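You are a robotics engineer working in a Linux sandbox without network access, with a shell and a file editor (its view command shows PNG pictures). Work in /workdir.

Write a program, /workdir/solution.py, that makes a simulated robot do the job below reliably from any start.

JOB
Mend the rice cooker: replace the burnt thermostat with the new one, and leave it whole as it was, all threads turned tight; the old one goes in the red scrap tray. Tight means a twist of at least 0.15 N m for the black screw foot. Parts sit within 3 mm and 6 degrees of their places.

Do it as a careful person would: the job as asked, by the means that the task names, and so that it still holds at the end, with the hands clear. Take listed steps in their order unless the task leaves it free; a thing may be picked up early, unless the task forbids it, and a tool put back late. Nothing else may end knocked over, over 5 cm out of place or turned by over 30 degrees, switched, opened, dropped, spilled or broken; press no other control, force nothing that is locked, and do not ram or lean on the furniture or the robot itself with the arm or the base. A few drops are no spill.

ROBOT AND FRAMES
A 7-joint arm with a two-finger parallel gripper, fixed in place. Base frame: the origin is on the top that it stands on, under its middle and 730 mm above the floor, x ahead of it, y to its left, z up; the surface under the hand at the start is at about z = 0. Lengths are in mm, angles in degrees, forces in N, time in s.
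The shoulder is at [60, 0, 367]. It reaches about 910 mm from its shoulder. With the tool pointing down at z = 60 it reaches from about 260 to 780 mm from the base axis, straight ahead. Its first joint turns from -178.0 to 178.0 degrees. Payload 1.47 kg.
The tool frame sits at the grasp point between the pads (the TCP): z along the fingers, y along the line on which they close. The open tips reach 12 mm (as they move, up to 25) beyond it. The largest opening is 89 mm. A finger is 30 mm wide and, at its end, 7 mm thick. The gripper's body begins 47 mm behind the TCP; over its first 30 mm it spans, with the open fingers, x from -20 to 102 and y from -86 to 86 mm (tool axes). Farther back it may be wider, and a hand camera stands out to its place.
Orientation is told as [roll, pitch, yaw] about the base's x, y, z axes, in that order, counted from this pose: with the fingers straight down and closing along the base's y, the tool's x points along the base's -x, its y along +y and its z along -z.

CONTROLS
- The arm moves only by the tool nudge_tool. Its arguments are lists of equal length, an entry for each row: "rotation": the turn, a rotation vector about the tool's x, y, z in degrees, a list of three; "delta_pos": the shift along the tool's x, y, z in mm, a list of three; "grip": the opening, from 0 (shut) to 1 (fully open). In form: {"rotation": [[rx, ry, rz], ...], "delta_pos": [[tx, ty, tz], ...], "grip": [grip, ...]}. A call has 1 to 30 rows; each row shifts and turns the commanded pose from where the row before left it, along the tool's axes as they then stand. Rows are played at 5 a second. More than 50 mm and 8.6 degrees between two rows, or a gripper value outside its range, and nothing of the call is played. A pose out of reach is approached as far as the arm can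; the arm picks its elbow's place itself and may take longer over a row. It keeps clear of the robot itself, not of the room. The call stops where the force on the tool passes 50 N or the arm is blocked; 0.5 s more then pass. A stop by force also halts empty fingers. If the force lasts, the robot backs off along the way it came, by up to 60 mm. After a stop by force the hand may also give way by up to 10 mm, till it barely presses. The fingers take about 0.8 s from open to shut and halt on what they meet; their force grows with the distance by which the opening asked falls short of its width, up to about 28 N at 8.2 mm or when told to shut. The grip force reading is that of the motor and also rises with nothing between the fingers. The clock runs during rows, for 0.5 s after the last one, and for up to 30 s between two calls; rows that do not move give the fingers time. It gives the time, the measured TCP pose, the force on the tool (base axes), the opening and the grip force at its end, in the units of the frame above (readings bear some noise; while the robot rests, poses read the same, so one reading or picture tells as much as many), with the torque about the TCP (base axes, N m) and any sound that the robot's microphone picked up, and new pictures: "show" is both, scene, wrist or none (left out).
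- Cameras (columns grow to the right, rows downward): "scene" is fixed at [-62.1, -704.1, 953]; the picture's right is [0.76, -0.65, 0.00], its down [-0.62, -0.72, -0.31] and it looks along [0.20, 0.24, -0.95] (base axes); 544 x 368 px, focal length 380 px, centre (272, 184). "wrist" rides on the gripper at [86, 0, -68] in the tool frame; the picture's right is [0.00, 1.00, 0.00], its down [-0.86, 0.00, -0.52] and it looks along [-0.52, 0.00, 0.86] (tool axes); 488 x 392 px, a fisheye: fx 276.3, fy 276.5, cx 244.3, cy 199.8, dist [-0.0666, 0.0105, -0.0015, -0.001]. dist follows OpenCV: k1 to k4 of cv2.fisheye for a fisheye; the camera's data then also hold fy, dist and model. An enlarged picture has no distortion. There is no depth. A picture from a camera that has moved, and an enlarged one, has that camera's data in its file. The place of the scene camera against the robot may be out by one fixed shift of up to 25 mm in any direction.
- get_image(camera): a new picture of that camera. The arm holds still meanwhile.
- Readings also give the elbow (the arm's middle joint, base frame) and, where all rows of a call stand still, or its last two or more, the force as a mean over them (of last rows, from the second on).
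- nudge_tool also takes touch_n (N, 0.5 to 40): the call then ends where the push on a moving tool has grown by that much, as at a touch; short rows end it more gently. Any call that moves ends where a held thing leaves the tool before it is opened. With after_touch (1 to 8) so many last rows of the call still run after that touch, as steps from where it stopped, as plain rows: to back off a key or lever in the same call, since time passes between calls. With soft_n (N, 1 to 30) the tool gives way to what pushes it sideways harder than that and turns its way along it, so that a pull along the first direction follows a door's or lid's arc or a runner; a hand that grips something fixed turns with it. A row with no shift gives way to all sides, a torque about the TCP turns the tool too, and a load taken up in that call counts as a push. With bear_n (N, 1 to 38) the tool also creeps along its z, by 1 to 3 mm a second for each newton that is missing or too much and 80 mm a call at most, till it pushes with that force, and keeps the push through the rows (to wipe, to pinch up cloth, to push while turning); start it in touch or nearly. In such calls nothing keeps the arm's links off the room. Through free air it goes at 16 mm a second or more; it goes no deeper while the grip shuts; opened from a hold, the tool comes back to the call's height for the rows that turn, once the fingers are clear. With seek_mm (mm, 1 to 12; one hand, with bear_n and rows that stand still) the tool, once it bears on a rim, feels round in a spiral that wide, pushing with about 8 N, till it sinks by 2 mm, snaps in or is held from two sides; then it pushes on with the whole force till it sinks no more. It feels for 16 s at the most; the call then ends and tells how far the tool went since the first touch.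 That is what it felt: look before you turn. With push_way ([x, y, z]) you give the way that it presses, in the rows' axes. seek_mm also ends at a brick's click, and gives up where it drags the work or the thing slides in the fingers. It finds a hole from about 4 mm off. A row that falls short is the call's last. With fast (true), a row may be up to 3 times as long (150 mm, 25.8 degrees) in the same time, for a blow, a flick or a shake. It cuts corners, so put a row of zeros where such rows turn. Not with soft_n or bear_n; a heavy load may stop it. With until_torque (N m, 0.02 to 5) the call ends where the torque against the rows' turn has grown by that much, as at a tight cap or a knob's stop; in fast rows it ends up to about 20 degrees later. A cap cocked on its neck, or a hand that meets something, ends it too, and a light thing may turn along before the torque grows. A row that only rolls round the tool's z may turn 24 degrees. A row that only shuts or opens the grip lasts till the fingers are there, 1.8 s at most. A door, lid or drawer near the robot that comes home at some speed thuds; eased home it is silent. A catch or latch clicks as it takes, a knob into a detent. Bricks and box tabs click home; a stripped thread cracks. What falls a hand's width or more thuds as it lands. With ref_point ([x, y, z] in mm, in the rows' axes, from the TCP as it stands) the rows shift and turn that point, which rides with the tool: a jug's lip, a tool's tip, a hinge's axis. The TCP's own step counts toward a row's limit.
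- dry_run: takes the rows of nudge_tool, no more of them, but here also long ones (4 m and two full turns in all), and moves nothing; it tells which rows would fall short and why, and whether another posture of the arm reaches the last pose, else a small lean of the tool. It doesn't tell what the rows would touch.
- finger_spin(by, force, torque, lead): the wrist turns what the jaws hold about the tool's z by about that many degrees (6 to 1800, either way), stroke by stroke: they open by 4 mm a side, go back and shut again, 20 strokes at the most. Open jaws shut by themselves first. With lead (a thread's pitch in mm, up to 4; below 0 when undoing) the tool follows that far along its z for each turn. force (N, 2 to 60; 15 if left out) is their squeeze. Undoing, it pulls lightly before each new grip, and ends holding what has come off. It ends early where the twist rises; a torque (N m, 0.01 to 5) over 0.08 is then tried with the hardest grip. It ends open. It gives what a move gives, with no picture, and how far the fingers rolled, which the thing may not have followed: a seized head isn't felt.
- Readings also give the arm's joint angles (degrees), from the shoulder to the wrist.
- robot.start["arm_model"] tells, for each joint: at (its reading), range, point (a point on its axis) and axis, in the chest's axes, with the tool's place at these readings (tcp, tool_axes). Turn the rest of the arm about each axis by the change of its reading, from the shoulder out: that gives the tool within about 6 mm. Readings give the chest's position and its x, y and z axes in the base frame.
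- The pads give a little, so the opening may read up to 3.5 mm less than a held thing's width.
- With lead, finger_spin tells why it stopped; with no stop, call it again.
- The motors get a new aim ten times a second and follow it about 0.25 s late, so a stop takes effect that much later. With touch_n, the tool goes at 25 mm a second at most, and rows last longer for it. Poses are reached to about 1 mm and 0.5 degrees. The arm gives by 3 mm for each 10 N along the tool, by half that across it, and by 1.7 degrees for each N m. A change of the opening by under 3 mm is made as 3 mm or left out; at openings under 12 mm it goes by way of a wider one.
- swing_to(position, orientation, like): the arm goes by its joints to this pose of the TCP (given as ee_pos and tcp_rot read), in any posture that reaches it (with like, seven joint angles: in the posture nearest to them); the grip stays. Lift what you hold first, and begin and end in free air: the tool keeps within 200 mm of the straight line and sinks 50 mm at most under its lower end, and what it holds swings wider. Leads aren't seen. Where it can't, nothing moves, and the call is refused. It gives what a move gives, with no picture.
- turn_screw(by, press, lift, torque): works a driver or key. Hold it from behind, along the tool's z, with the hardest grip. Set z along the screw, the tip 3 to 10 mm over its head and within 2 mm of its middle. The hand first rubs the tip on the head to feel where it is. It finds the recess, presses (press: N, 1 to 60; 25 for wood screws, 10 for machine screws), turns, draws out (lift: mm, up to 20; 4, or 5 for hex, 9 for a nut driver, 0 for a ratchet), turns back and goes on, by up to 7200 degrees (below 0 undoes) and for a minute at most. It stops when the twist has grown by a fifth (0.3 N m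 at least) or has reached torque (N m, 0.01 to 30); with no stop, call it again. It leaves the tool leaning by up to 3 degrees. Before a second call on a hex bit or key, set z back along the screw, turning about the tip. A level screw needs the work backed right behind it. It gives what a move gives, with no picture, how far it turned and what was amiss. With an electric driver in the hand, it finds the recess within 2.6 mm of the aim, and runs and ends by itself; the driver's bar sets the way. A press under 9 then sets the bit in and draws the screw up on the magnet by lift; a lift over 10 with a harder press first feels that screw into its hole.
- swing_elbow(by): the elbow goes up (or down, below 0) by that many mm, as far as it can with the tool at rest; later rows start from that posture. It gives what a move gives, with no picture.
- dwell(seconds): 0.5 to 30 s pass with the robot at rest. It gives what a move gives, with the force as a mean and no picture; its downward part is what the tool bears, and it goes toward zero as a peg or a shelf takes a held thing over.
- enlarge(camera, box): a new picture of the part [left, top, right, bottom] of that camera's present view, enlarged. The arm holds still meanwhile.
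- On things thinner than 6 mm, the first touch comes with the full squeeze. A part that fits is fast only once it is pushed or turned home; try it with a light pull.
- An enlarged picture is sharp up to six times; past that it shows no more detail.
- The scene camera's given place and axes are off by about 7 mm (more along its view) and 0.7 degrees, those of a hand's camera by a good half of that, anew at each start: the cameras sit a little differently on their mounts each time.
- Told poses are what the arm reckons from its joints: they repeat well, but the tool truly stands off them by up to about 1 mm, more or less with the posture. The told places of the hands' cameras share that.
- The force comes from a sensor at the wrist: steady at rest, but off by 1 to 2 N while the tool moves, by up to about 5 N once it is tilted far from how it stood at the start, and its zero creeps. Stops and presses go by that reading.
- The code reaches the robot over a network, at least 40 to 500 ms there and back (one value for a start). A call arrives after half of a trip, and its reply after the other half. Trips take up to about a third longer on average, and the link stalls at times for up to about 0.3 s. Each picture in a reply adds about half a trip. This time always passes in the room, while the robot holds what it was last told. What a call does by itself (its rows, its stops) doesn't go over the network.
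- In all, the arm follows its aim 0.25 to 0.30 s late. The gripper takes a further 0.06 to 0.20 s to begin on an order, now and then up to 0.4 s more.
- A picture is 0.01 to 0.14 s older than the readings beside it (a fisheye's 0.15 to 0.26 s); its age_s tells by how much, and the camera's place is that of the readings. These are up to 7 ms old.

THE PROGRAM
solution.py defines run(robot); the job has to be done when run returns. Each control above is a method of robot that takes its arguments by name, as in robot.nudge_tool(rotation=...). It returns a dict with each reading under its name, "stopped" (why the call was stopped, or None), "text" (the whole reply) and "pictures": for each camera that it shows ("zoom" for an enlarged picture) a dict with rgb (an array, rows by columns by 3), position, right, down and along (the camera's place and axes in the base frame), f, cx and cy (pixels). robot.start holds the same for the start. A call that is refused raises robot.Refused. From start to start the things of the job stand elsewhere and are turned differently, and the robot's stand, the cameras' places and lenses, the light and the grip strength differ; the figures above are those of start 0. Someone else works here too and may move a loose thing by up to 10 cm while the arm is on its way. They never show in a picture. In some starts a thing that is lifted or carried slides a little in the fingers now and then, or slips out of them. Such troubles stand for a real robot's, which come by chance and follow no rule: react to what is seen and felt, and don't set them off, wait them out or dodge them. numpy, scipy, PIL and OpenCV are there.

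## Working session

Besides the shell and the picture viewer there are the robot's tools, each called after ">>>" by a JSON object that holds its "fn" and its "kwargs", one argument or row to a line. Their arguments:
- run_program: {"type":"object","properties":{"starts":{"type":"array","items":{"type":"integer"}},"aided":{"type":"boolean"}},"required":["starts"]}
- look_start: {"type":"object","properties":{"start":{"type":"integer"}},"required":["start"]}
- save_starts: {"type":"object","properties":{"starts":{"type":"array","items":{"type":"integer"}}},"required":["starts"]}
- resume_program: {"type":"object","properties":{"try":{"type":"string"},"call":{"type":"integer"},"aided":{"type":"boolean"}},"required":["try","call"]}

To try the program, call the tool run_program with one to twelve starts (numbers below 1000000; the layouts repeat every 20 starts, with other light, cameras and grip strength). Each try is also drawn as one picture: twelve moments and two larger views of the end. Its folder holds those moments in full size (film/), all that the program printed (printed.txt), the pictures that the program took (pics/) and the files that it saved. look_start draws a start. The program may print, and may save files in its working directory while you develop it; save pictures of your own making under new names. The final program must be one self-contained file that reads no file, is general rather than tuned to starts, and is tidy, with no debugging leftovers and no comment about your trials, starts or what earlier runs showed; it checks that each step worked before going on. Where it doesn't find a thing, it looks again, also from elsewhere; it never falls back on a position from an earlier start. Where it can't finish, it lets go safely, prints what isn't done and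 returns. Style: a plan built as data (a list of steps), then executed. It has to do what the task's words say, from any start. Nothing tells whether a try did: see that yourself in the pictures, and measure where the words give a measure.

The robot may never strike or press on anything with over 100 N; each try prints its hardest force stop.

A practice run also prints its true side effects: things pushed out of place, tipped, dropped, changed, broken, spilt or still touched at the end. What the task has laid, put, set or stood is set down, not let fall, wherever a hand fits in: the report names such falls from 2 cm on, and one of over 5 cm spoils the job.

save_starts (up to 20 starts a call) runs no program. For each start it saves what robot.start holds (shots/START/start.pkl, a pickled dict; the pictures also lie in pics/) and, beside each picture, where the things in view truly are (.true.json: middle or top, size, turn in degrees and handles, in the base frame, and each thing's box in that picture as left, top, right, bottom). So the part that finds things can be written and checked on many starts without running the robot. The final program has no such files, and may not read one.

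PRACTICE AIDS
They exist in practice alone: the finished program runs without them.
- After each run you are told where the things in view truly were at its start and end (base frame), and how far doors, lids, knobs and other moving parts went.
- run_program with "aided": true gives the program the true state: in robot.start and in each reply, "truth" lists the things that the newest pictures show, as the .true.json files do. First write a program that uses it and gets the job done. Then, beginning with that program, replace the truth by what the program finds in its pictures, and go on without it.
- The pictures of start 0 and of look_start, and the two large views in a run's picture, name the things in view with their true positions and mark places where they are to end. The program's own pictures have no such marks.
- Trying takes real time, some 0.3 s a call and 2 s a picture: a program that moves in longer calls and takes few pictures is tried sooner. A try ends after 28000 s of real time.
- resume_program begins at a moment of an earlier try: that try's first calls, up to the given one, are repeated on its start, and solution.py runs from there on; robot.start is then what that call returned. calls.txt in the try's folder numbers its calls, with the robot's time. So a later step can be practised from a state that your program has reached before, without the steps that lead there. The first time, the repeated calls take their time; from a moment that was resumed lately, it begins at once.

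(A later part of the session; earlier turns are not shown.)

```bash
cd /workdir && cat src/30_arm.py src/40_bench.py
```

```text
# ---------------------------------------------------------------- the arm


class Trouble(Exception):
    """A step went wrong in a way that another attempt may mend."""


Stance = namedtuple("Stance", "place face tilt", defaults=[0.0])


def attitude(face, tilt=0.0):
    """Tool axes with the camera side toward `face` and the fingers leaning `tilt` that way."""
    return turn("z", face) @ turn("y", -tilt) @ np.diag([1.0, -1.0, -1.0])


def face_and_tilt(axes):
    return math.degrees(math.atan2(axes[0, 1], -axes[1, 1])), math.degrees(math.asin(axes[2, 0]))


def tool_pose(reading):
    axes = Rotation.from_euler("xyz", reading["tcp_rot"], degrees=True).as_matrix()
    return Pose(reading["ee_pos"], axes @ attitude(180))


def bearing(point):
    return math.degrees(math.atan2(point[1] - SHOULDER[1], point[0] - SHOULDER[0]))


def wrist_roll(stance):
    return wrap(bearing(stance.place) - stance.face)


def fingertip(opening):
    """How far the tips reach past the TCP; the finger links swing them forward as they shut."""
    return math.sqrt(55.0 ** 2 - (opening / 2 - 8.9) ** 2) - 30.0


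def reachable(stance):
    """Whether the arm gets there with some stretch and some wrist roll to spare."""
    along = attitude(stance.face, stance.tilt)[:, 2]
    to_shoulder = SHOULDER - (stance.place - WRIST_TO_TCP * along)
    ahead = to_shoulder @ along
    aside = np.linalg.norm(to_shoulder - ahead * along) - WRIST_OFFSET
    return (math.hypot(ahead, aside) < ARM_LENGTH and apart(stance.place, SHOULDER) > NEAREST
            and abs(wrist_roll(stance)) < ROLL_RANGE)


def hand_boxes(opening):
    """The fingers, their links and the gripper's body as boxes (low, high) in the tool frame."""
    inner, tip = opening / 2 - 0.8, fingertip(opening)
    side = [([-16.5, inner, tip - 16], [16.5, inner + 9.5, tip + 1]),
            ([-16.5, inner, tip - 42], [16.5, inner + 16, tip - 12]),
            ([-19, inner, tip - 62], [19, inner + 34, tip - 36]),
            ([-20, inner - 20, -75], [20, inner + 42, tip - 56])]
    mirrored = [([low[0], -high[1], low[2]], [high[0], -low[1], high[2]]) for low, high in side]
    return side + mirrored + [([-25, -56, -100], [33, 56, -47])]


def hand_points(opening, wrist=False):
    """Points on the underside of everything from the fingertips up to the flange, or on up the wrist."""
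    camera, socket = ([33, -20, -100], [104, 20, -47]), ([-72, -22, -150], [-42, 22, -77])
    boxes = hand_boxes(opening) + [camera, socket, ([-42, -52, -200], [42, 52, -77])]
    boxes += [([-60, -y, -320], [60, y, z]) for y, z in ((50, -140), (90, -200), (110, -260), (90, -320)) if wrist]
    return np.array([(x, y, high[2]) for low, high in boxes
                     for x in np.linspace(low[0], high[0], 4) for y in np.linspace(low[1], high[1], 4)])


def corners(low, high):
    return np.array(list(itertools.product(*zip(low, high))), float)


class Arm:
    """Moves the tool between base-frame poses and watches what it holds."""

    def __init__(self, robot):
        self.robot = robot
        self.now = robot.start
        self.aim = self.tool
        self.opening = FULL_OPENING
        self.held = None
        self.heard = ""
        self.mount = np.zeros(6)

    @property
    def tool(self):
        return tool_pose(self.now)

    @property
    def stance(self):
        return Stance(self.aim.place, *face_and_tilt(self.aim.axes))

    @property
    def roll(self):
        return self.now["joint angles"][6]

    @property
    def push(self):
        """The upward force on the tool."""
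        return self.now.get("mean force", self.now["ft_force"])[2]

    def grips(self, width):
        return self.now["gripper_force"] > 6 and -4.5 < self.now["grip_width"] - width < 2.5

    def play(self, poses, **options):
        """Runs through the poses, a row each. Returns why it ended early, or None."""
        for first in range(0, len(poses), 30):
            chunk = poses[first:first + 30]
            rows = [before.inverse() @ after for before, after in zip([self.aim] + chunk, chunk)]
            self.now = self.robot.nudge_tool(
                rotation=[Rotation.from_matrix(row.axes).as_rotvec(degrees=True).round(5).tolist() for row in rows],
                delta_pos=[row.place.round(5).tolist() for row in rows],
                grip=[min(1.0, self.opening / FULL_OPENING)] * len(rows), **options)
            self.heard += " ".join(text for text in self.now["text"].splitlines() if text.startswith("heard"))
            ended = self.now["stopped"] or ("out of reach" if "out of reach" in self.now["text"] else None)
            self.aim = self.tool if ended else chunk[-1]
            if self.held and not self.grips(self.held):
                width, self.held = self.held, None
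                self.rest(4)
                if not self.grips(width):
                    raise Trouble("it slipped out of the fingers")
                self.held = width
            if ended:
                return ended
        return None

    def rest(self, rows=2):
        self.play([self.aim] * rows)

    def path(self, goal, pace):
        """Poses along the straight way there, bent round the robot's own column."""
        start = self.stance
        level = bearing(start.place) - self.roll
        face0 = level + wrap(start.face - level)
        swing = bearing(start.place) + wrap(bearing(goal.place) - bearing(start.place))
        face1 = swing + wrap(goal.face - swing)
        askew = Rotation.from_matrix(attitude(face0, start.tilt).T @ self.aim.axes).as_rotvec()
        fine = np.linspace(start.place, goal.place, 61)
        out = fine[:, :2] - SHOULDER[:2]
        radius = np.linalg.norm(out, axis=1)
        least = min(NEAREST + 40, radius[0], radius[-1])
        fine[:, :2] = SHOULDER[:2] + out * (np.maximum(radius, least) / radius)[:, None]
        run = np.concatenate([[0], np.cumsum(np.linalg.norm(np.diff(fine, axis=0), axis=1) + 1e-9)])
        swept = math.hypot(face1 - face0, goal.tilt - start.tilt) + math.degrees(np.linalg.norm(askew))
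        rows = max(1, math.ceil(run[-1] / pace), math.ceil(swept / 8))
        return [Pose([np.interp(k * run[-1], run, fine[:, i]) for i in range(3)],
                     attitude(face0 + k * (face1 - face0), start.tilt + k * (goal.tilt - start.tilt))
                     @ Rotation.from_rotvec(askew * (1 - k)).as_matrix()) for k in np.arange(1, rows + 1) / rows]

    def go(self, goal, pace=40.0, wait=0):
        """A move through free air."""
        poses = self.path(goal, pace)
        ended = self.play(poses + poses[-1:] * wait)
        if ended:
            raise Trouble(f"the arm didn't get there ({ended})")
        if np.linalg.norm(self.tool.place - self.aim.place) > 1.8:
            self.aim = Pose(self.tool.place, self.aim.axes)

    def settle(self, goal):
        """Comes down to a stance. The joints stick, so a miss is made up for by coming in the same way again."""
        end = Pose(goal.place, attitude(goal.face, goal.tilt))
        run_up = np.array([0, 0, 7]) + 2.5 * heading(bearing(goal.place) + 90)
        for _ in range(3):
            poses = self.path(goal._replace(place=goal.place + run_up), 25.0)
            if self.play(poses + [end.moved(k * run_up) for k in (1, 0.5, 0, 0)]):
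                raise Trouble("the hand met something")
            miss = end.inverse() @ self.tool
            skew = Rotation.from_matrix(miss.axes).magnitude()
            if np.hypot(*miss.place[:2]) < 0.5 and abs(miss.place[2]) < 1 and skew < 0.009:
                break
            self.aim = self.tool

    def rise(self, z):
        if self.aim.place[2] < z - 1:
            self.go(self.stance._replace(place=at(self.aim.place, z)))

    def square_up(self):
        """Wrist rolls make the elbow wander sideways; this brings it back over the arm's plane."""
        joints = self.now["joint angles"]
        if abs(joints[2]) > (70 if self.held else 45):
            self.rise(SWING_HEIGHT)
            like = [bearing(self.aim.place), 0, 0, joints[3], 0, joints[5], wrist_roll(self.stance)]
            with contextlib.suppress(self.robot.Refused):
                self.now = self.robot.swing_to(position=self.now["ee_pos"], orientation=self.now["tcp_rot"], like=like)
                self.aim = self.tool

    def travel(self, goal, height=TRAVEL_HEIGHT):
        """Up, across and down."""
        height = max(height, goal.place[2])
        self.square_up()
        self.rise(height)
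        if height > goal.place[2]:
            self.go(goal._replace(place=at(goal.place, height)))
        self.go(goal, wait=2)

    def shift(self, by, pace=40.0, wait=0, **options):
        rows = max(1, math.ceil(np.linalg.norm(by) / pace))
        poses = [self.aim.moved(np.array(by) * k / rows) for k in range(1, rows + 1)]
        return self.play(poses + poses[-1:] * wait, **options)

    def lower(self, z, pace=1.5):
        """Sinks toward that height; tells whether it came to stand on something before."""
        touched = math.inf
        while self.aim.place[2] > z + 0.2:
            if not self.shift([0, 0, z - self.aim.place[2]], pace, touch_n=3.0):
                return False
            if touched - self.tool.place[2] < 0.5:
                break
            touched, pace = self.tool.place[2], 1.5
        return touched < math.inf

    def seek(self):
        """Feels round for the hole that the held part stands beside."""
        if not self.play([self.aim] * 2, bear_n=6, seek_mm=3.5):
            self.aim = self.tool.moved([0, 0, -self.push / STIFFNESS])
            self.unload()

    def unload(self):
        """Takes the push off the tool where it stands."""
        self.shift([0, 0, self.tool.place[2] - self.aim.place[2]])

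    def spin(self, degrees, sink=0.0, pace=23.9, **options):
        """Rolls about the fingers' axis; positive is clockwise seen from above."""
        rows = max(1, math.ceil(abs(degrees) / pace))
        return self.play([Pose(self.aim.place - [0, 0, sink * k], self.aim.axes @ turn("z", degrees * k))
                          for k in np.arange(1, rows + 1) / rows], **options)

    def jaws(self, opening):
        self.held, self.opening = None, opening
        self.rest(1)

    def clasp(self, width):
        """Shuts the fingers on a part of that width."""
        self.jaws(max(0.0, width - 12))
        if not self.grips(width):
            self.rest(3)
        if not self.grips(width):
            raise Trouble("the fingers didn't close on it")
        self.held = width

    def wrist_lens(self):
        data = self.robot.start["pictures"]["wrist"]
        since = self.tool @ tool_pose(self.robot.start).inverse()
        moved = {key: since.axes @ data[key] for key in ("right", "down", "along")}
        return Lens({**data, **moved, "position": since.carry(data["position"])}, data["rgb"].shape[1::-1], self.mount)

    def view(self, picture):
        return View(picture, self.mount, [self.tool.carry(corners(*box)) for box in hand_boxes(self.now["grip_width"])])

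    def look(self):
        return self.view(self.robot.get_image(camera="wrist")["pictures"]["wrist"])

    def look_at(self, point, radius):
        """An enlarged picture of what lies within that radius of the point."""
        lens = self.wrist_lens()
        half = float(np.clip(radius * lens.pixels_per_mm(point), 42, 170))
        middle = np.clip(lens.project(point), half, lens.size - half)
        box = [int(v) for v in (*(middle - half), *(middle + half))]
        return self.view(self.robot.enlarge(camera="wrist", box=box)["pictures"]["zoom"])


# ---------------------------------------------------------------- the bench


class Bench:
    """A map of the bare table, and the columns that stand on it."""
    STEP, HALF = 5.0, 1100.0

    def __init__(self):
        self.grid = plane((0, 0), self.HALF, self.STEP, 0)
        self.bare = np.zeros(self.grid.shape[:2], bool)
        self.depth, self.top = np.zeros(self.bare.shape), np.zeros(self.bare.shape)
        self.tint = 0.0

    def add(self, view):
        table, uv = bare_table(view), view.project(self.grid)
        if table.any():
            self.tint = redness(np.median(view.smooth[table > 0], axis=0))
        near = np.linalg.norm(self.grid - view.place, axis=-1) < 2 * view.place[2]
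        self.open_up(near & view.sees(uv) & (sample(table, uv) > 0))

    def know(self, xy, radius):
        """Takes a known thing off the map; its columns stand for it from now on."""
        self.open_up(np.linalg.norm(self.grid - at(xy, 0), axis=-1) < radius)

    def open_up(self, cells):
        self.bare |= cells
        bare = ndimage.binary_closing(self.bare) & (np.abs(self.grid).max(-1) > STAND_HALF_WIDTH)
        self.depth = self.STEP * (ndimage.distance_transform_edt(bare) - ndimage.distance_transform_edt(~bare))
        self.top = ndimage.binary_fill_holes(bare).astype(float)

    def read(self, layer, points):
        cells = (np.asarray(points)[..., :2] + self.HALF) / self.STEP
        return ndimage.map_coordinates(layer, np.moveaxis(cells, -1, 0), order=1, mode="nearest")

    def room(self, points):
        """The distance from anything unknown; below zero inside it."""
        return self.read(self.depth, points)

    def on_top(self, points):
        """Which points are on bare table, or have it all round them."""
        return self.read(self.top, points) > 0.5


def redness(colour):
    return np.log((colour[..., 0] + 3) / (colour[..., 2] + 3))


def gap_to(points, columns):
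    """The distance of each point from the nearest of the columns."""
    x, y, radius, top = np.array(columns).T
    aside = np.hypot(points[..., None, 0] - x, points[..., None, 1] - y) - radius
    above = points[..., None, 2] - top
    outside = np.hypot(np.maximum(aside, 0), np.maximum(above, 0))
    return (outside + np.minimum(np.maximum(aside, above), 0)).min(-1)
```

```bash
cd /workdir && cat src/10_view.py src/20_fit.py; cat dev/base.py dev/debug.py dev/resume.py dev/pic.py
```

```text
# ---------------------------------------------------------------- geometry


def turn(axis, degrees):
    return Rotation.from_euler(axis, degrees, degrees=True).as_matrix()


def heading(degrees):
    return np.array([math.cos(math.radians(degrees)), math.sin(math.radians(degrees)), 0.0])


def wrap(angle, period=360.0):
    return (angle + period / 2) % period - period / 2


def at(xy, z):
    return np.array([xy[0], xy[1], z], float)


def apart(a, b):
    return math.hypot(a[0] - b[0], a[1] - b[1])


def sample(image, uv):
    """Bilinear look-up at an array of pixel places."""
    flat = np.clip(uv.reshape(-1, 2), -1e4, 1e4).astype(np.float32)
    count = len(flat)
    flat = np.concatenate([flat, np.zeros((-count % 1024, 2), np.float32)]).reshape(-1, 1024, 2)
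    out = cv2.remap(image, flat, None, cv2.INTER_LINEAR, borderMode=cv2.BORDER_REPLICATE)
    return out.reshape(flat.shape[0] * 1024, -1)[:count].reshape(uv.shape[:-1] + image.shape[2:])


class Lens:
    """A camera at one place: maps base-frame points to pixels."""

    def __init__(self, data, size, mount=None):
        self.told_place = np.array(data["position"], float)
        self.told_axes = np.array([data["right"], data["down"], data["along"]], float).T
        self.focal = np.array([data["f"], data.get("fy", data["f"])])
        self.centre = np.array([data["cx"], data["cy"]]) - 0.5
        self.dist = data.get("dist") if data.get("model") == "fisheye" else None
        self.size = np.array(size)
        self.remount(np.zeros(6) if mount is None else mount)

    def remount(self, mount):
        """Corrects the told pose by a shift (mm) and a turn (degrees) in the camera's axes."""
        self.place = self.told_place + self.told_axes @ mount[:3]
        self.axes = self.told_axes @ Rotation.from_rotvec(mount[3:], degrees=True).as_matrix()

    def project(self, points):
        q = (points - self.place) @ self.axes
        if self.dist is None:
            scale = 1 / np.maximum(q[..., 2], 1e-3)
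        else:
            off = np.maximum(np.hypot(q[..., 0], q[..., 1]), 1e-9)
            angle = np.minimum(np.arctan2(off, q[..., 2]), 1.5)
            scale = angle * np.polyval([*self.dist[::-1], 1], angle ** 2) / off
        return q[..., :2] * scale[..., None] * self.focal + self.centre

    def inside(self, uv, rim=2):
        ok = np.all((uv > rim) & (uv < self.size - 1 - rim), axis=-1)
        if self.dist is not None:
            ok &= np.linalg.norm(uv - self.centre, axis=-1) < FISHEYE_RADIUS
        return ok

    def pixels_per_mm(self, point):
        return self.focal[0] / np.linalg.norm(point - self.place)


class View(Lens):
    """A picture with its camera; `blind` is where the hand covers it."""

    def __init__(self, picture, mount=None, hand=()):
        self.rgb = np.asarray(picture["rgb"], np.float32)[..., :3]
        super().__init__(picture, self.rgb.shape[1::-1], mount)
        self.blind = np.zeros(self.rgb.shape[:2], np.uint8)
        for corners in hand:
            outline = cv2.convexHull(np.clip(self.project(corners), -4000, 4000).astype(np.int32))
            cv2.fillConvexPoly(self.blind, outline, 255)
        self.smooth = cv2.GaussianBlur(self.rgb, (0, 0), 1.0)
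        self.tone = np.sqrt(self.smooth + 4)
        self.grain = 3 * float(np.median(np.sqrt((np.diff(self.tone, axis=1) ** 2).mean(-1)))) + 0.01

    def slack(self, point):
        """How many pixels an edge may lie off its shape."""
        return max(0.8, 0.3 * self.pixels_per_mm(point))

    def sees(self, uv):
        return self.inside(uv) & (sample(self.blind, uv) == 0)

    def flatten(self, grid):
        """The colours of a grid of base-frame points, and which of them are in sight."""
        uv = self.project(grid)
        return sample(self.smooth, uv), self.sees(uv)


def plane(centre, half, step, z):
    """A level grid of points, indexed [x, y]."""
    line = np.arange(-half, half + step / 2, step)
    x, y = np.meshgrid(centre[0] + line, centre[1] + line, indexing="ij")
    return np.dstack([x, y, np.full_like(x, z, float)])


def peaks(score, count, spacing):
    """Indices of the highest well-separated local maxima."""
    top = score == ndimage.maximum_filter(score, size=2 * int(spacing) + 1)
    found = np.argwhere(top & (score > 0))
    return [tuple(i) for i in found[np.argsort(-score[tuple(found.T)])[:count]]]


def cooker_guesses(view):
    """Places where a picture shows a pale disc with three dark feet: (match, place, yaw), best first."""
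    step = 4.0
    grid = plane((0, 0), 900, step, FOOT_SEAT + 8)
    colour, seen = view.flatten(grid)
    grey = np.where(seen, np.sqrt(colour[..., :2].mean(-1)), 8).astype(np.float32)
    patch = plane((0, 0), 84, step, 0)
    disc = (np.linalg.norm(patch, axis=-1) < 82).astype(np.float32)
    count = disc.sum()
    mean = cv2.filter2D(grey, -1, disc) / count
    spread = np.sqrt(np.maximum(cv2.filter2D(grey * grey, -1, disc) / count - mean ** 2, 0)) + 0.3
    matches = []
    for yaw in range(0, 120, 6):
        feet = np.min([np.linalg.norm(patch - STUD_CIRCLE * heading(yaw + k), axis=-1) for k in (0, 120, 240)], 0)
        mask = np.clip((feet - 14) / step + 0.5, 0, 1)
        mask = (mask - mask[disc > 0].mean()) / mask[disc > 0].std() * disc
        matches.append(cv2.filter2D(grey, -1, mask.astype(np.float32)) / count / spread)
    best = np.max(matches, 0) * seen * (mean > np.percentile(grey[seen], 40))
    return [(best[i], grid[i][:2], 6.0 * np.argmax([m[i] for m in matches])) for i in peaks(best, 3, 20)]


def bare_table(view):
    """The pixels that show bare table: the largest plain stretch, and others like it."""
    level = np.log(cv2.GaussianBlur(view.rgb, (0, 0), 1.3) + 12)
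    slope = np.sqrt(sum(np.gradient(level, axis=axis) ** 2 for axis in (0, 1)).mean(-1))
    pixels = np.dstack(np.indices(slope.shape)[::-1]).astype(float)
    plain = (slope < 0.016) & view.inside(pixels) & (view.blind == 0) & (view.smooth.mean(-1) > 35)
    plain = cv2.morphologyEx(plain.astype(np.uint8), cv2.MORPH_OPEN, np.ones((5, 5), np.uint8))
    count, labels, stats, _ = cv2.connectedComponentsWithStats(plain, connectivity=4)
    if count < 2:
        return plain
    large = [k for k in 1 + np.argsort(-stats[1:, cv2.CC_STAT_AREA]) if stats[k, cv2.CC_STAT_AREA] > 2500]
    tones = [np.median(level[labels == k], axis=0) for k in large]
    alike = [k for k, tone in zip(large, tones) if np.ptp(tone - tones[0]) < 0.06 and (tone - tones[0]).mean() > -0.5]
    return cv2.dilate(np.isin(labels, alike).astype(np.uint8), np.ones((3, 3), np.uint8))


# ---------------------------------------------------------------- fitting shapes to pictures


class Pose:
    """A place with axes."""

    def __init__(self, place, axes=np.eye(3)):
        self.place, self.axes = np.array(place, float), axes

    def __matmul__(self, other):
        return Pose(self.carry(other.place), self.axes @ other.axes)

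    def carry(self, points):
        return self.place + np.asarray(points, float) @ self.axes.T

    def inverse(self):
        return Pose(-self.place @ self.axes, self.axes.T)

    def moved(self, by):
        return Pose(self.place + by, self.axes)

    @property
    def yaw(self):
        return math.degrees(math.atan2(self.axes[1, 0], self.axes[0, 0]))

    @property
    def lean(self):
        return math.degrees(math.acos(min(1.0, self.axes[2, 2])))


def upright(xy, z, yaw=0.0):
    return Pose(at(xy, z), turn("z", yaw))


def ring(radius, z, sign=0, centre=(0, 0), count=40):
    """Edge rows (point, direction, sign); sign 1 says that the inside is the darker."""
    angle = np.arange(count) * 2 * math.pi / count
    cos, sin, one = np.cos(angle), np.sin(angle), np.ones(count)
    return np.column_stack([centre[0] + radius * cos, centre[1] + radius * sin, z * one, -sin, cos, 0 * one, sign * one])


def line(start, end, sign=0, spacing=3.0):
    start, end = np.array(start, float), np.array(end, float)
    length = np.linalg.norm(end - start)
    count = max(1, round(length / spacing))
    return np.array([[*(start + (k + 0.5) / count * (end - start)), *(end - start) / length, sign] for k in range(count)])


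def oblong(x0, x1, y0, y1, z, sign=0, yaw=0.0, spacing=3.0):
    points = np.array([[x0, y0, z], [x1, y0, z], [x1, y1, z], [x0, y1, z]]) @ turn("z", yaw).T
    return np.vstack([line(points[k - 1], points[k], sign, spacing) for k in range(4)])


class Shape:
    """A part's edges, with the upright drums (x, y, radius, low, high) and boxes that can hide them."""

    def __init__(self, edges, drums=(), boxes=(), flanks=(), frame=Pose((0, 0, 0))):
        self.edges, self.drums, self.boxes, self.flanks, self.frame = np.vstack(edges), drums, boxes, flanks, frame

    def tipped(self, axis, degrees, underside):
        """The same shape tipped about an axis, with the middle of its underside at that place."""
        return Shape([self.edges], self.drums, self.boxes, self.flanks, Pose(underside, turn(axis, degrees)))

    def seen_from(self, eye):
        rows, eye = [self.edges], self.frame.inverse().carry(eye)
        for radius, low, high, sign in self.flanks:
            if math.hypot(*eye[:2]) > 1.5 * radius:
                toward = math.degrees(math.atan2(eye[1], eye[0]))
                aside = math.degrees(math.acos(radius / math.hypot(*eye[:2])))
                left, right = radius * heading(toward - aside), radius * heading(toward + aside)
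                rows += [line(at(left, high), at(left, low), sign), line(at(right, low), at(right, high), sign)]
        rows = np.vstack(rows)
        ray = eye - rows[:, :3]
        ray /= np.linalg.norm(ray, axis=1, keepdims=True)
        probe = rows[:, None, :3] + ray[:, None] * np.geomspace(1, 40, 14)[:, None]
        hidden = np.zeros(probe.shape[:2], bool)
        for x, y, radius, low, high in self.drums:
            hidden |= (np.hypot(probe[..., 0] - x, probe[..., 1] - y) < radius) & (low < probe[..., 2]) & (probe[..., 2] < high)
        for low, high in self.boxes:
            hidden |= np.all((probe > low) & (probe < high), axis=-1)
        rows = rows[~hidden.any(1)]
        return np.column_stack([self.frame.carry(rows[:, :3]), rows[:, 3:6] @ self.frame.axes.T, rows[:, 6]])


def trace(rows, pose, view):
    """Where edges fall in a picture, and their normals there (toward the brighter side)."""
    uv = view.project(pose.carry(rows[:, :3]))
    along = view.project(pose.carry(rows[:, :3] + 0.1 * rows[:, 3:6])) - uv
    along /= np.linalg.norm(along, axis=1, keepdims=True) + 1e-9
    return uv, np.column_stack([-along[:, 1], along[:, 0]])


def nearest_edges(shape, pose, view, reach):
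    """Matches the shape's edges with the picture's, up to `reach` mm away."""
    rows = shape.seen_from(pose.inverse().carry(view.place))
    uv, normal = trace(rows, pose, view)
    span = max(2.5, reach * view.pixels_per_mm(pose.place))
    offsets = np.arange(-math.ceil(span) - 1, math.ceil(span) + 1.1, 0.5)
    across = uv[:, None] + offsets[:, None] * normal[:, None]
    keep = view.sees(across).all(1)
    rows, uv, normal, across = rows[keep], uv[keep], normal[keep], across[keep]
    if not len(rows):
        return rows[:, :3], uv, normal, np.zeros(0)
    side = 1.5 * normal[:, None, ::-1] * [1, -1]
    profile = sum(sample(view.tone, across + k * side) for k in (-1, 0, 1)) / 3
    slope = profile[:, 2:] - profile[:, :-2]
    steep = np.sqrt((slope ** 2).mean(-1)) * (rows[:, 6:7] * slope.sum(-1) >= 0)
    crest = (steep[:, 1:-1] >= steep[:, :-2]) & (steep[:, 1:-1] > steep[:, 2:])
    merit = crest * np.sqrt(steep[:, 1:-1]) * np.exp(-(offsets[2:-2] / span) ** 2)
    best, each = merit.argmax(1), np.arange(len(rows))
    before, top, after = (steep[each, best + k] for k in range(3))
    offset = offsets[best + 2] + np.clip(0.25 * (after - before) / (2 * top - before - after + 1e-6), -0.5, 0.5)
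    weight = crest[each, best] * top ** 2 / (top ** 2 + view.grain ** 2)
    return rows[:, :3], uv + offset[:, None] * normal, normal, weight


def fit(shape, pose, views, freedom, reaches=(3, 2, 1, 0.6), frame=np.eye(3), mount=None):
    """Refines a pose; `freedom` is the likely error of its shift and turn along the frame's axes.

    Returns the pose and the share of its edges that the pictures bear out. A `mount` is refined along, in place.
    """
    freedom = np.concatenate([freedom, np.zeros(6) if mount is None else MOUNT_PLAY])
    free, first_mount = freedom > 0, None if mount is None else mount.copy()

    def apply(x):
        change = np.zeros(12)
        change[free] = x * freedom[free]
        if mount is not None:
            mount[:] = first_mount + change[6:]
            for view in views:
                view.remount(mount)
        turned = Rotation.from_rotvec(frame @ change[3:6], degrees=True).as_matrix()
        return Pose(pose.place + frame @ change[:3], turned @ pose.axes)

    def gaps(x):
        trial = apply(x)
        return np.concatenate([((view.project(trial.carry(points)) - found) * normal).sum(1) / view.slack(trial.place)
                               for view, (points, found, normal, _) in zip(views, matches)])

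    x = np.zeros(free.sum())
    for reach in reaches:
        matches = [nearest_edges(shape, apply(x), view, reach) for view in views]
        weights = np.concatenate([match[3] for match in matches])
        if len(weights) < 12:
            return pose, 0.0
        for width in (3 * reach, 2 * reach, 1.5 * reach, 1.5 * reach):
            gap = gaps(x)
            slopes = np.column_stack([(gaps(x + step) - gap) / 0.01 for step in 0.01 * np.eye(len(x))])
            trust = 0.5 * weights / (1 + (gap / max(1.0, width)) ** 2) ** 2
            x -= np.linalg.solve(slopes.T @ (trust[:, None] * slopes) + np.eye(len(x)), slopes.T @ (trust * gap) + x)
    share = float(np.mean(weights * (np.abs(gaps(x)) < 1.3)))
    return apply(x), share


def search(shape, view, grid, yaws, likely=1.0, spacing=2):
    """The three upright poses on a level grid at which the picture's edges run most like the shape's."""
    step = grid[1, 0, 0] - grid[0, 0, 0]
    allowed = view.inside(view.project(grid), -60) & (likely > 0)
    if not allowed.any():
        return []
    blur = max(1.0, 0.55 * step * view.pixels_per_mm(grid[allowed].mean(0)))
    down, right = np.gradient(cv2.GaussianBlur(np.sqrt(view.rgb + 4), (0, 0), blur) * blur, axis=(0, 1))
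    xx, yy, xy = (right * right).mean(-1), (down * down).mean(-1), (right * down).mean(-1)
    field = np.dstack([xx - yy, 2 * xy]) / (xx + yy + 0.012)[..., None] * (view.blind == 0)[..., None]
    field = np.pad(field[1:-1, 1:-1], ((1, 1), (1, 1), (0, 0))).astype(np.float32)
    scores = np.zeros((len(yaws),) + grid.shape[:2])
    side = max(1, round(70 / step))
    for i, j in itertools.product(range(0, grid.shape[0], side), range(0, grid.shape[1], side)):
        tile = slice(i, i + side), slice(j, j + side)
        places = grid[tile][allowed[tile]]
        for score, yaw in zip(scores, yaws if len(places) else ()):
< truncated lines 319-330 >
...e, from the poses that it seemed to have in several views."""
    points = shape.edges[::9, :3]
    seemed = [view.project(pose.carry(points)) for pose, view in zip(poses, views)]

    def gaps(x):
        for view in views:
            view.remount(x[:6])
        places = upright(x[6:8], SHELL_SEAT, x[8]).carry(points)
        return np.concatenate([(view.project(places) - uv).ravel() for view, uv in zip(views, seemed)]
                              + [3 * x[:6] / MOUNT_PLAY])

    x = least_squares(gaps, [0] * 6 + [*poses[0].place[:2], poses[0].yaw], loss="soft_l1").x
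    gaps(x)
    mount = x[:6].copy()
    pose, share = fit(shape, upright(x[6:8], SHELL_SEAT, x[8]), views, SLIDING, (2, 1, 0.6, 0.6), mount=mount)
    return mount, pose, share
import pickle,sys,json,glob
from PIL import Image
for f in sorted(glob.glob('/workdir/src/*.py')):
    exec(compile(open(f).read(),f,'exec'))
np.set_printoptions(precision=2,suppress=True,linewidth=160)
def loadpic(path):
    d=json.load(open(path.replace('.png','.json'))); d['rgb']=np.array(Image.open(path).convert('RGB')); return d
def save(a,name='/tmp/m.png'):
    Image.fromarray(np.clip(a,0,255).astype(np.uint8)).save(name)
def tile(ims,cols):
    h=max(i.shape[0] for i in ims); w=max(i.shape[1] for i in ims)
    M=np.zeros((h*((len(ims)+cols-1)//cols),w*cols,3))
    for k,i in enumerate(ims):
        M[k//cols*h:k//cols*h+i.shape[0],k%cols*w:k%cols*w+i.shape[1]]=i if i.ndim==3 else i[...,None]
    return M
def handof(n):
    R=Rotation.from_euler("xyz", n["tcp_rot"], degrees=True).as_matrix() @ attitude(180)
    return [np.array(n['ee_pos'])+corners(*b)@R.T for b in hand_boxes(n['grip_width'])]
SV=[0,1,2,3,8,11,12,13,14,15,17,18]
def survey(s): return pickle.load(open(f'/workdir/runs/011_start{s}/survey.pkl','rb'))
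def draw(view,shape,pose,scale=1,img=None,col=(255,0,0)):
    img=cv2.resize(view.rgb,None,fx=scale,fy=scale,interpolation=cv2.INTER_CUBIC) if img is None else img
    rows=shape.seen_from(pose.inverse().carry(view.place)); uv,n=trace(rows,pose,view)
    ok=view.sees(uv)
    for p,q,o,s in zip(uv,n,ok,rows[:,6]):
        p=(p+0.5)*scale-0.5
        cv2.circle(img,(int(round(p[0]*16)),int(round(p[1]*16))),18,col if o else (0,90,255),-1,cv2.LINE_AA,4)
    return img
M0=np.array([-3.64,-0.68,0.96,-0.32,-0.3,-0.01]); C0=np.array([217.84,-381.18])
def _he():
    st=pickle.load(open('/workdir/shots/0/start.pkl','rb')); w=st['pictures']['wrist']
    T=Pose(st['ee_pos'],Rotation.from_euler("xyz", st["tcp_rot"], degrees=True).as_matrix() @ attitude(180))
    return T.inverse()@Pose(w['position'],np.array([w['right'],w['down'],w['along']]).T)
HE=_he()
def toolof(w): return Pose(w['position'],np.array([w['right'],w['down'],w['along']]).T)@HE.inverse()
def pv(name,width=88,mount=M0):
    r,n=name.split('/'); d=loadpic(glob.glob(f'/workdir/runs/{r}_start0/pics/{n}_*.png')[0]); T=toolof(d)
    v=View(d,mount,[T.carry(corners(*b)) for b in hand_boxes(width)]); v.tool=T; return v
def hit(v,uv,z):
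    r=least_squares(lambda x:v.project(at(x,z))-uv,v.place[:2]+v.axes[:2,2]*100); return r.x
def calib(s):
    import os
    fn=f'/tmp/cal{s}.pkl'
    saved,start=survey(s)
    vs=[View(saved[i][0],hand=handof(saved[i][1])) for i in (1,3,5,6,7,8)]
    if not os.path.exists(fn):
        T=[t for t in saved[0][1]['truth'] if 'shell' in t['name']][0]
        p0=upright(T['centre'],89,T['yaw']+90)
        out=[max((fit(CLOSED_SHELL,p0.moved([dx,dy,0]),[v],[5,5,5,0,0,3]) for dx in (-8,-4,0,4,8) for dy in (-8,-4,0,4,8)),key=lambda r:r[1]) for v in vs]
        def res(x):
            r=[]
            for v,(p,q) in zip(vs,out):
                v.remount(np.zeros(6)); a=v.project(p.carry(CLOSED_SHELL.edges[::9,:3]))
                v.remount(x[:6]); b=v.project(upright(x[6:8],89,x[8]).carry(CLOSED_SHELL.edges[::9,:3]))
                r.append((a-b).ravel())
            return np.concatenate(r+[x[:6]/MOUNT_PLAY*3])
        x=least_squares(res,[0]*6+[*p0.place[:2],p0.yaw]).x; res(x)
        mount=x[:6].copy()
        p,q=fit(CLOSED_SHELL,upright(x[6:8],89,x[8]),vs,[5,5,0,0,0,3],mount=mount,reaches=(2,1,.6,.6))
        pickle.dump((mount,p.place,p.yaw),open(fn,'wb'))
    mount,place,yaw=pickle.load(open(fn,'rb'))
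    for v in vs: v.remount(mount)
    return saved,start,vs,mount,upright(place,89,yaw)
def refine(rings,drums,cases,iters=4,extra=[]):
    # rings: (r,z,sign,centres)
    r0=np.array([r[:2] for r in rings],float); cur=r0.copy()
    for it in range(iters):
        groups=[np.vstack([ring(r,z,g[2],c) for c in g[3]]) for (r,z),g in zip(cur,rings)]
        shape=Shape(groups+extra,drums=drums); data=[]
        for k,(vs,p,fr) in enumerate(cases):
            if any(fr): p,sh=fit(shape,p,vs,fr,reaches=(1.5,1,.6)); cases[k]=(vs,p,fr)
            for v in vs:
                for i,g in enumerate(rings):
                    for c in g[3]:
                        pts,found,n,w=nearest_edges(Shape([ring(*cur[i],g[2],c)],drums=drums),p,v,1 if it<2 else 0.5)
                        if len(w): data.append((v,p,pts,found,n,w,i,np.array(c)))
        def res(x):
            x=x.reshape(-1,2); out=[]
            for v,p,pts,found,n,w,i,c in data:
                q=pts.copy(); q[:,:2]=c+(q[:,:2]-c)*x[i,0]/cur[i,0]; q[:,2]=x[i,1]
                out.append(((v.project(p.carry(q))-found)*n).sum(1)/v.pixels_per_mm(p.place)/0.2*np.sqrt(w))
            return np.concatenate(out+[(x-r0).ravel()/0.5])
        cur=least_squares(res,cur.ravel(),loss='cauchy').x.reshape(-1,2)
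    print(np.round(cur,2).tolist(),[round(float(np.mean(np.concatenate([d[5] for d in data if d[6]==i]))),2) for i in range(len(rings))])
    for c in cases[:12]: print('   ',c[1].place,round(c[1].yaw,1))
sys.path.insert(0,'/workdir/dev')
from pic import picmap
def cases(runs,who,kind):
    for run in runs:
        F=pickle.load(open(f'/workdir/runs/{run}/fits.pkl','rb')); pm=picmap(run)
        for f in F:
            if f['who']==who and f['kind'].startswith(kind):
                d=loadpic(pm[f['n']])
                if 'tool' in f: T=Pose(*f['tool'])
                else: T=TOOLS(run)[f['n']]
                yield run,f,View(d,f['mount'],[T.carry(corners(*b)) for b in hand_boxes(f['width'])])
import re,functools
@functools.cache
def TOOLS(run):
    out={}; T=None
    for l in open(f'/workdir/runs/{run}/log.txt'):
        m=re.match(r'\s+#(\d+) (\w+)',l)
        if not m: continue
        q=re.search(r' p\[(.*?)\] r\[(.*?)\]',l)
        if q: T=tool_pose(dict(ee_pos=[float(x) for x in q[1].split()],tcp_rot=[float(x) for x in q[2].split()]))
        out[int(m[1])]=T
    return out


# ======== development instrumentation (not part of the final program)
import pickle as _pk, time as _tm, traceback as _tb
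_LOG = open("log.txt", "w")
_FITS = []
_J = {}
def _log(*a):
    print(*a, file=_LOG, flush=True)
def _f(a, n=1):
    return "[" + " ".join(f"{x:.{n}f}" for x in np.ravel(a)) + "]"
def _P(p):
    return "None" if p is None else f"{_f(p.place,2)} yaw {p.yaw:.1f} lean {p.lean:.1f}"
_KN = {FOOT: "foot", SHELL: "shell", BRIDGE: "bridge", SPRING: "spring", THERMOSTAT: "new", BURNT_THERMOSTAT: "burnt", TRAY: "tray"}
for _k, _vs in OVERTURNED.items():
    for _v in _vs:
        if _k is not BURNT_THERMOSTAT:
            _KN[_v] = _KN[_k] + ("-side" if _v.nudge else "-lying" if _v.period == 360 else "-inv")
_TN = {"foot": "screw foot", "shell": "base shell", "bridge": "bridge", "spring": "spring", "new": "new thermo", "burnt": "burnt thermo", "tray": "scrap tray"}
def _truth(kn, near):
    ts = [t for t in _J.get("truth", []) if _TN[kn.split("-")[0]] in t["name"] or "-" in kn and kn[:3] == "new" and "thermo" in t["name"]]
    if not ts:
        return ""
    t = min(ts, key=lambda t: apart(t.get("centre", t.get("top")), near))
    return f"TRUE {t.get('centre', t.get('top'))} z0 {t.get('foot_top_z',[0])[0]} yaw {t['yaw']} tilt {t.get('tilt')}"
class _Rob:
    def __init__(s, r):
        s.r, s.start, s.Refused, s.n = r, r.start, r.Refused, 0
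    def __getattr__(s, name):
        def call(**k):
            o = getattr(s.r, name)(**k)
            s.n += 1
            if "truth" in o:
                _J["truth"] = o["truth"]
            if "ee_pos" in o:
                extra = " ".join(l for l in o["text"].splitlines() if l.startswith("heard") or "out of reach" in l)
                j = o["joint angles"]
                _log(f"   #{s.n} {name[:5]} n{len(k.get('grip', []))} t{o['t']:.0f} p{_f(o['ee_pos'])} r{_f(o['tcp_rot'])} F{_f(o.get('mean force', o['ft_force']))} Tz{o['wrist_torque'][2]} w{o['grip_width']} g{o['gripper_force']} j3 {j[2]:.0f} j7 {j[6]:.0f}",
                     {a: b for a, b in k.items() if a not in ("rotation", "delta_pos", "grip")} or "", (o["stopped"] or "")[:60], extra[:150])
            else:
                _log(f"   #{s.n} {name} {k.get('box','')}")
            _J["n"] = s.n
            return o
        return call
_view0 = Arm.view
def _view(self, picture):
    v = _view0(self, picture)
    v.n, v.tool, v.width, v.truth = _J.get("n", 0), self.tool, self.now["grip_width"], _J.get("truth")
    return v
Arm.view = _view
_m0 = Job.matches
def _m(self, kind, pose, share, view):
    ok = _m0(self, kind, pose, share, view)
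    c = np.median(sample(view.smooth, view.project(pose.carry(kind.patches))), axis=0)
    import sys
    who = sys._getframe(1).f_code.co_name
    _log(f"  SEE {who} {_KN[kind]} #{view.n} share {share:.2f} red {redness(c) - self.bench.tint:.2f} {'ok' if ok else 'NO'} {_P(pose)}", _truth(_KN[kind], pose.place))
    _FITS.append(dict(who=who, kind=_KN[kind], n=view.n, place=pose.place, axes=pose.axes, share=share, ok=ok, width=view.width, mount=self.arm.mount, truth=view.truth, cooker=(self.cooker.place, self.cooker.axes)))
    return ok
Job.matches = _m
def _wrap(name, after=None):
    f0 = getattr(Job, name)
    def f(self, *a, **k):
        nm = [n for n, p in self.parts.items() if any(p is x for x in a)]
        if after is None:
            _log(f" > {name} {nm}")
        before = self.hold
        r = f0(self, *a, **k)
        if after:
            after(self, r, before, *a)
        return r
    setattr(Job, name, f)
for _n in ("survey", "take_off", "scrap", "put_in", "clip_on", "screw_on", "recover", "hunt", "pick", "park", "insert", "tighten", "release", "start_thread", "screw_home", "turn_over", "make_room"):
    _wrap(_n)
_fit0 = fit
def fit(*a, **k):
    r = _fit0(*a, **k)
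    _J.setdefault("fits", []).append((r, a[2][0]))
    del _J["fits"][:-12]
    return r
def _ch(self, r, before):
    v = _J["fits"][-1][1]
    pose = self.arm.tool @ self.hold
    kn = _KN[self.carried.kind]
    share = max(x[1] for x, w in _J["fits"] if w is v)
    d = before.inverse() @ self.hold
    _log(f"  HOLD {kn} #{v.n} share {share:.2f} hold {_f(self.hold.place,2)} change {_f(self.hold.place - before.place,2)} rot {_f(Rotation.from_matrix(self.hold.axes @ before.axes.T).as_rotvec(degrees=True))} world {_P(pose)}", _truth(kn, pose.place))
    _FITS.append(dict(who="hold", kind=kn, n=v.n, place=pose.place, axes=pose.axes, share=share, ok=True, width=v.width, mount=self.arm.mount, truth=v.truth, before=(before.place, before.axes), tool=(self.arm.tool.place, self.arm.tool.axes)))
_wrap("check_hold", _ch)
_wrap("measure_cooker", lambda self, r, b, *a: _log(f"  COOKER {_P(self.cooker)} shares {[round(x[1], 2) for x, w in _J['fits'][-2:]]}"))
_wrap("free_spot", lambda self, r, b, *a: _log(f"  SPOT {_KN[a[0].kind]} {_f(r)}"))
_wrap("seated", lambda self, r, b, *a: _log(f"  SEATED {r} {_P(self.seat(a[0]).inverse() @ a[0].pose) if a[0].pose else ''}"))
_wrap("turning_place", lambda self, r, b, *a: _log(f"  TURNPLACE {_P(r)} roll {wrap(bearing(r.place) - r.yaw):.0f} clear", [round(self.clearance(st, hand_points(a[0].kind.opening, w), self.columns(a[0]))) for st, w in zip(tipping(a[0].kind, r), (0, 1))]))
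_bf0 = best_fit
def best_fit(*a):
    r = _bf0(*a)
    _J.setdefault("bf", []).append(f"{_KN[a[0]]} {r[1]:.2f}")
    return r
_wrap("sight", lambda self, r, b, *a: _log("      alts", *_J.pop("bf")) if a[0].sort in OVERTURNED else _J.pop("bf"))
_STATES = []
_do0 = Job.do
def _do(self, action, name):
    if self.cooker is not None:
        pp = lambda p: None if p is None else (p.place, p.axes)
        _STATES.append(dict(n=_J.get("n"), step=(action, name), mount=self.arm.mount, cooker=pp(self.cooker), ways=self.ways, bare=np.packbits(self.bench.bare), tint=self.bench.tint,
            parts={k: (_KN[p.kind], pp(p.pose), pp(p.seat)) for k, p in self.parts.items()}))
        _pk.dump(_STATES, open("states.pkl", "wb"))
    return _do0(self, action, name)
Job.do = _do
def _restore(robot, st):
    r = _Rob(robot)
    r.start = r.nudge_tool(rotation=[[0, 0, 0]], delta_pos=[[0, 0, 0]], grip=[robot.start.get("grip_width", 60) / 88.7], show="wrist")
    job = Job(r); up = lambda p: None if p is None else Pose(*p)
    job.arm.opening = r.start["grip_width"]
    job.arm.mount, job.cooker, job.ways, job.bench.tint = st["mount"], up(st["cooker"]), st["ways"], st["tint"]
    job.bench.open_up(np.unpackbits(st["bare"])[:job.bench.bare.size].reshape(job.bench.bare.shape) > 0)
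    for k, (kn, pose, seat) in st["parts"].items():
        p = job.parts[k]; p.pose, p.seat = up(pose), up(seat); p.kind = {v: q for q, v in _KN.items()}[kn]
    return job
_print0 = print
def _pr(*a, **k):
    _print0(*a, **k)
    if "file" not in k:
        _print0("!!", *a, file=_LOG, flush=True)
print = _pr
_run0 = run
def run(robot):
    t0 = _tm.process_time()
    try:
        _run0(_Rob(robot))
    except Exception:
        print(_tb.format_exc()[-900:])
    print("cpu", round(_tm.process_time() - t0))
    _pk.dump(_FITS, open("fits.pkl", "wb"))
"""resume.py RUN STATE_INDEX BODY_FILE: builds solution.py with a restored job; BODY defines body(job, robot)."""
import sys,pickle,base64,zlib,subprocess
run,k,body=sys.argv[1],int(sys.argv[2]),sys.argv[3]
S=pickle.load(open(f'/workdir/runs/{run}/states.pkl','rb'))
print([(i,s['n'],s['step'][1]) for i,s in enumerate(S)])
blob=base64.b64encode(zlib.compress(pickle.dumps(S[k]))).decode()
open('/tmp/extra.py','w').write(f'''
import base64,zlib
_ST=_pk.loads(zlib.decompress(base64.b64decode("{blob}")))
{open(body).read()}
def run(robot):
    try:
        job=_restore(robot,_ST)
        body(job,job.robot)
    except Exception:
        print(_tb.format_exc()[-900:])
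    _pk.dump(_FITS, open("fits.pkl", "wb"))
''')
subprocess.run(['/workdir/dev/build.sh','dev/debug.py','/tmp/extra.py'])
import glob,re,sys,os
def picmap(run):
    d=f'/workdir/runs/{run}'
    fs=sorted(glob.glob(d+'/pics/*.png'),key=lambda f:int(os.path.basename(f).split('_')[0]))
    fs=[f for f in fs if not os.path.basename(f).startswith('000_')]
    ns=[int(m.group(1)) for m in re.finditer(r'#(\d+) (enlarge|get_image)',open(d+'/log.txt').read())]
    assert 0<=len(fs)-len(ns)<=1,(len(fs),len(ns))
    return dict(zip(ns[::-1],fs[::-1]))
if __name__=='__main__':
    m=picmap(sys.argv[1]); print(' '.join(m[int(n)] for n in sys.argv[2:]))
```

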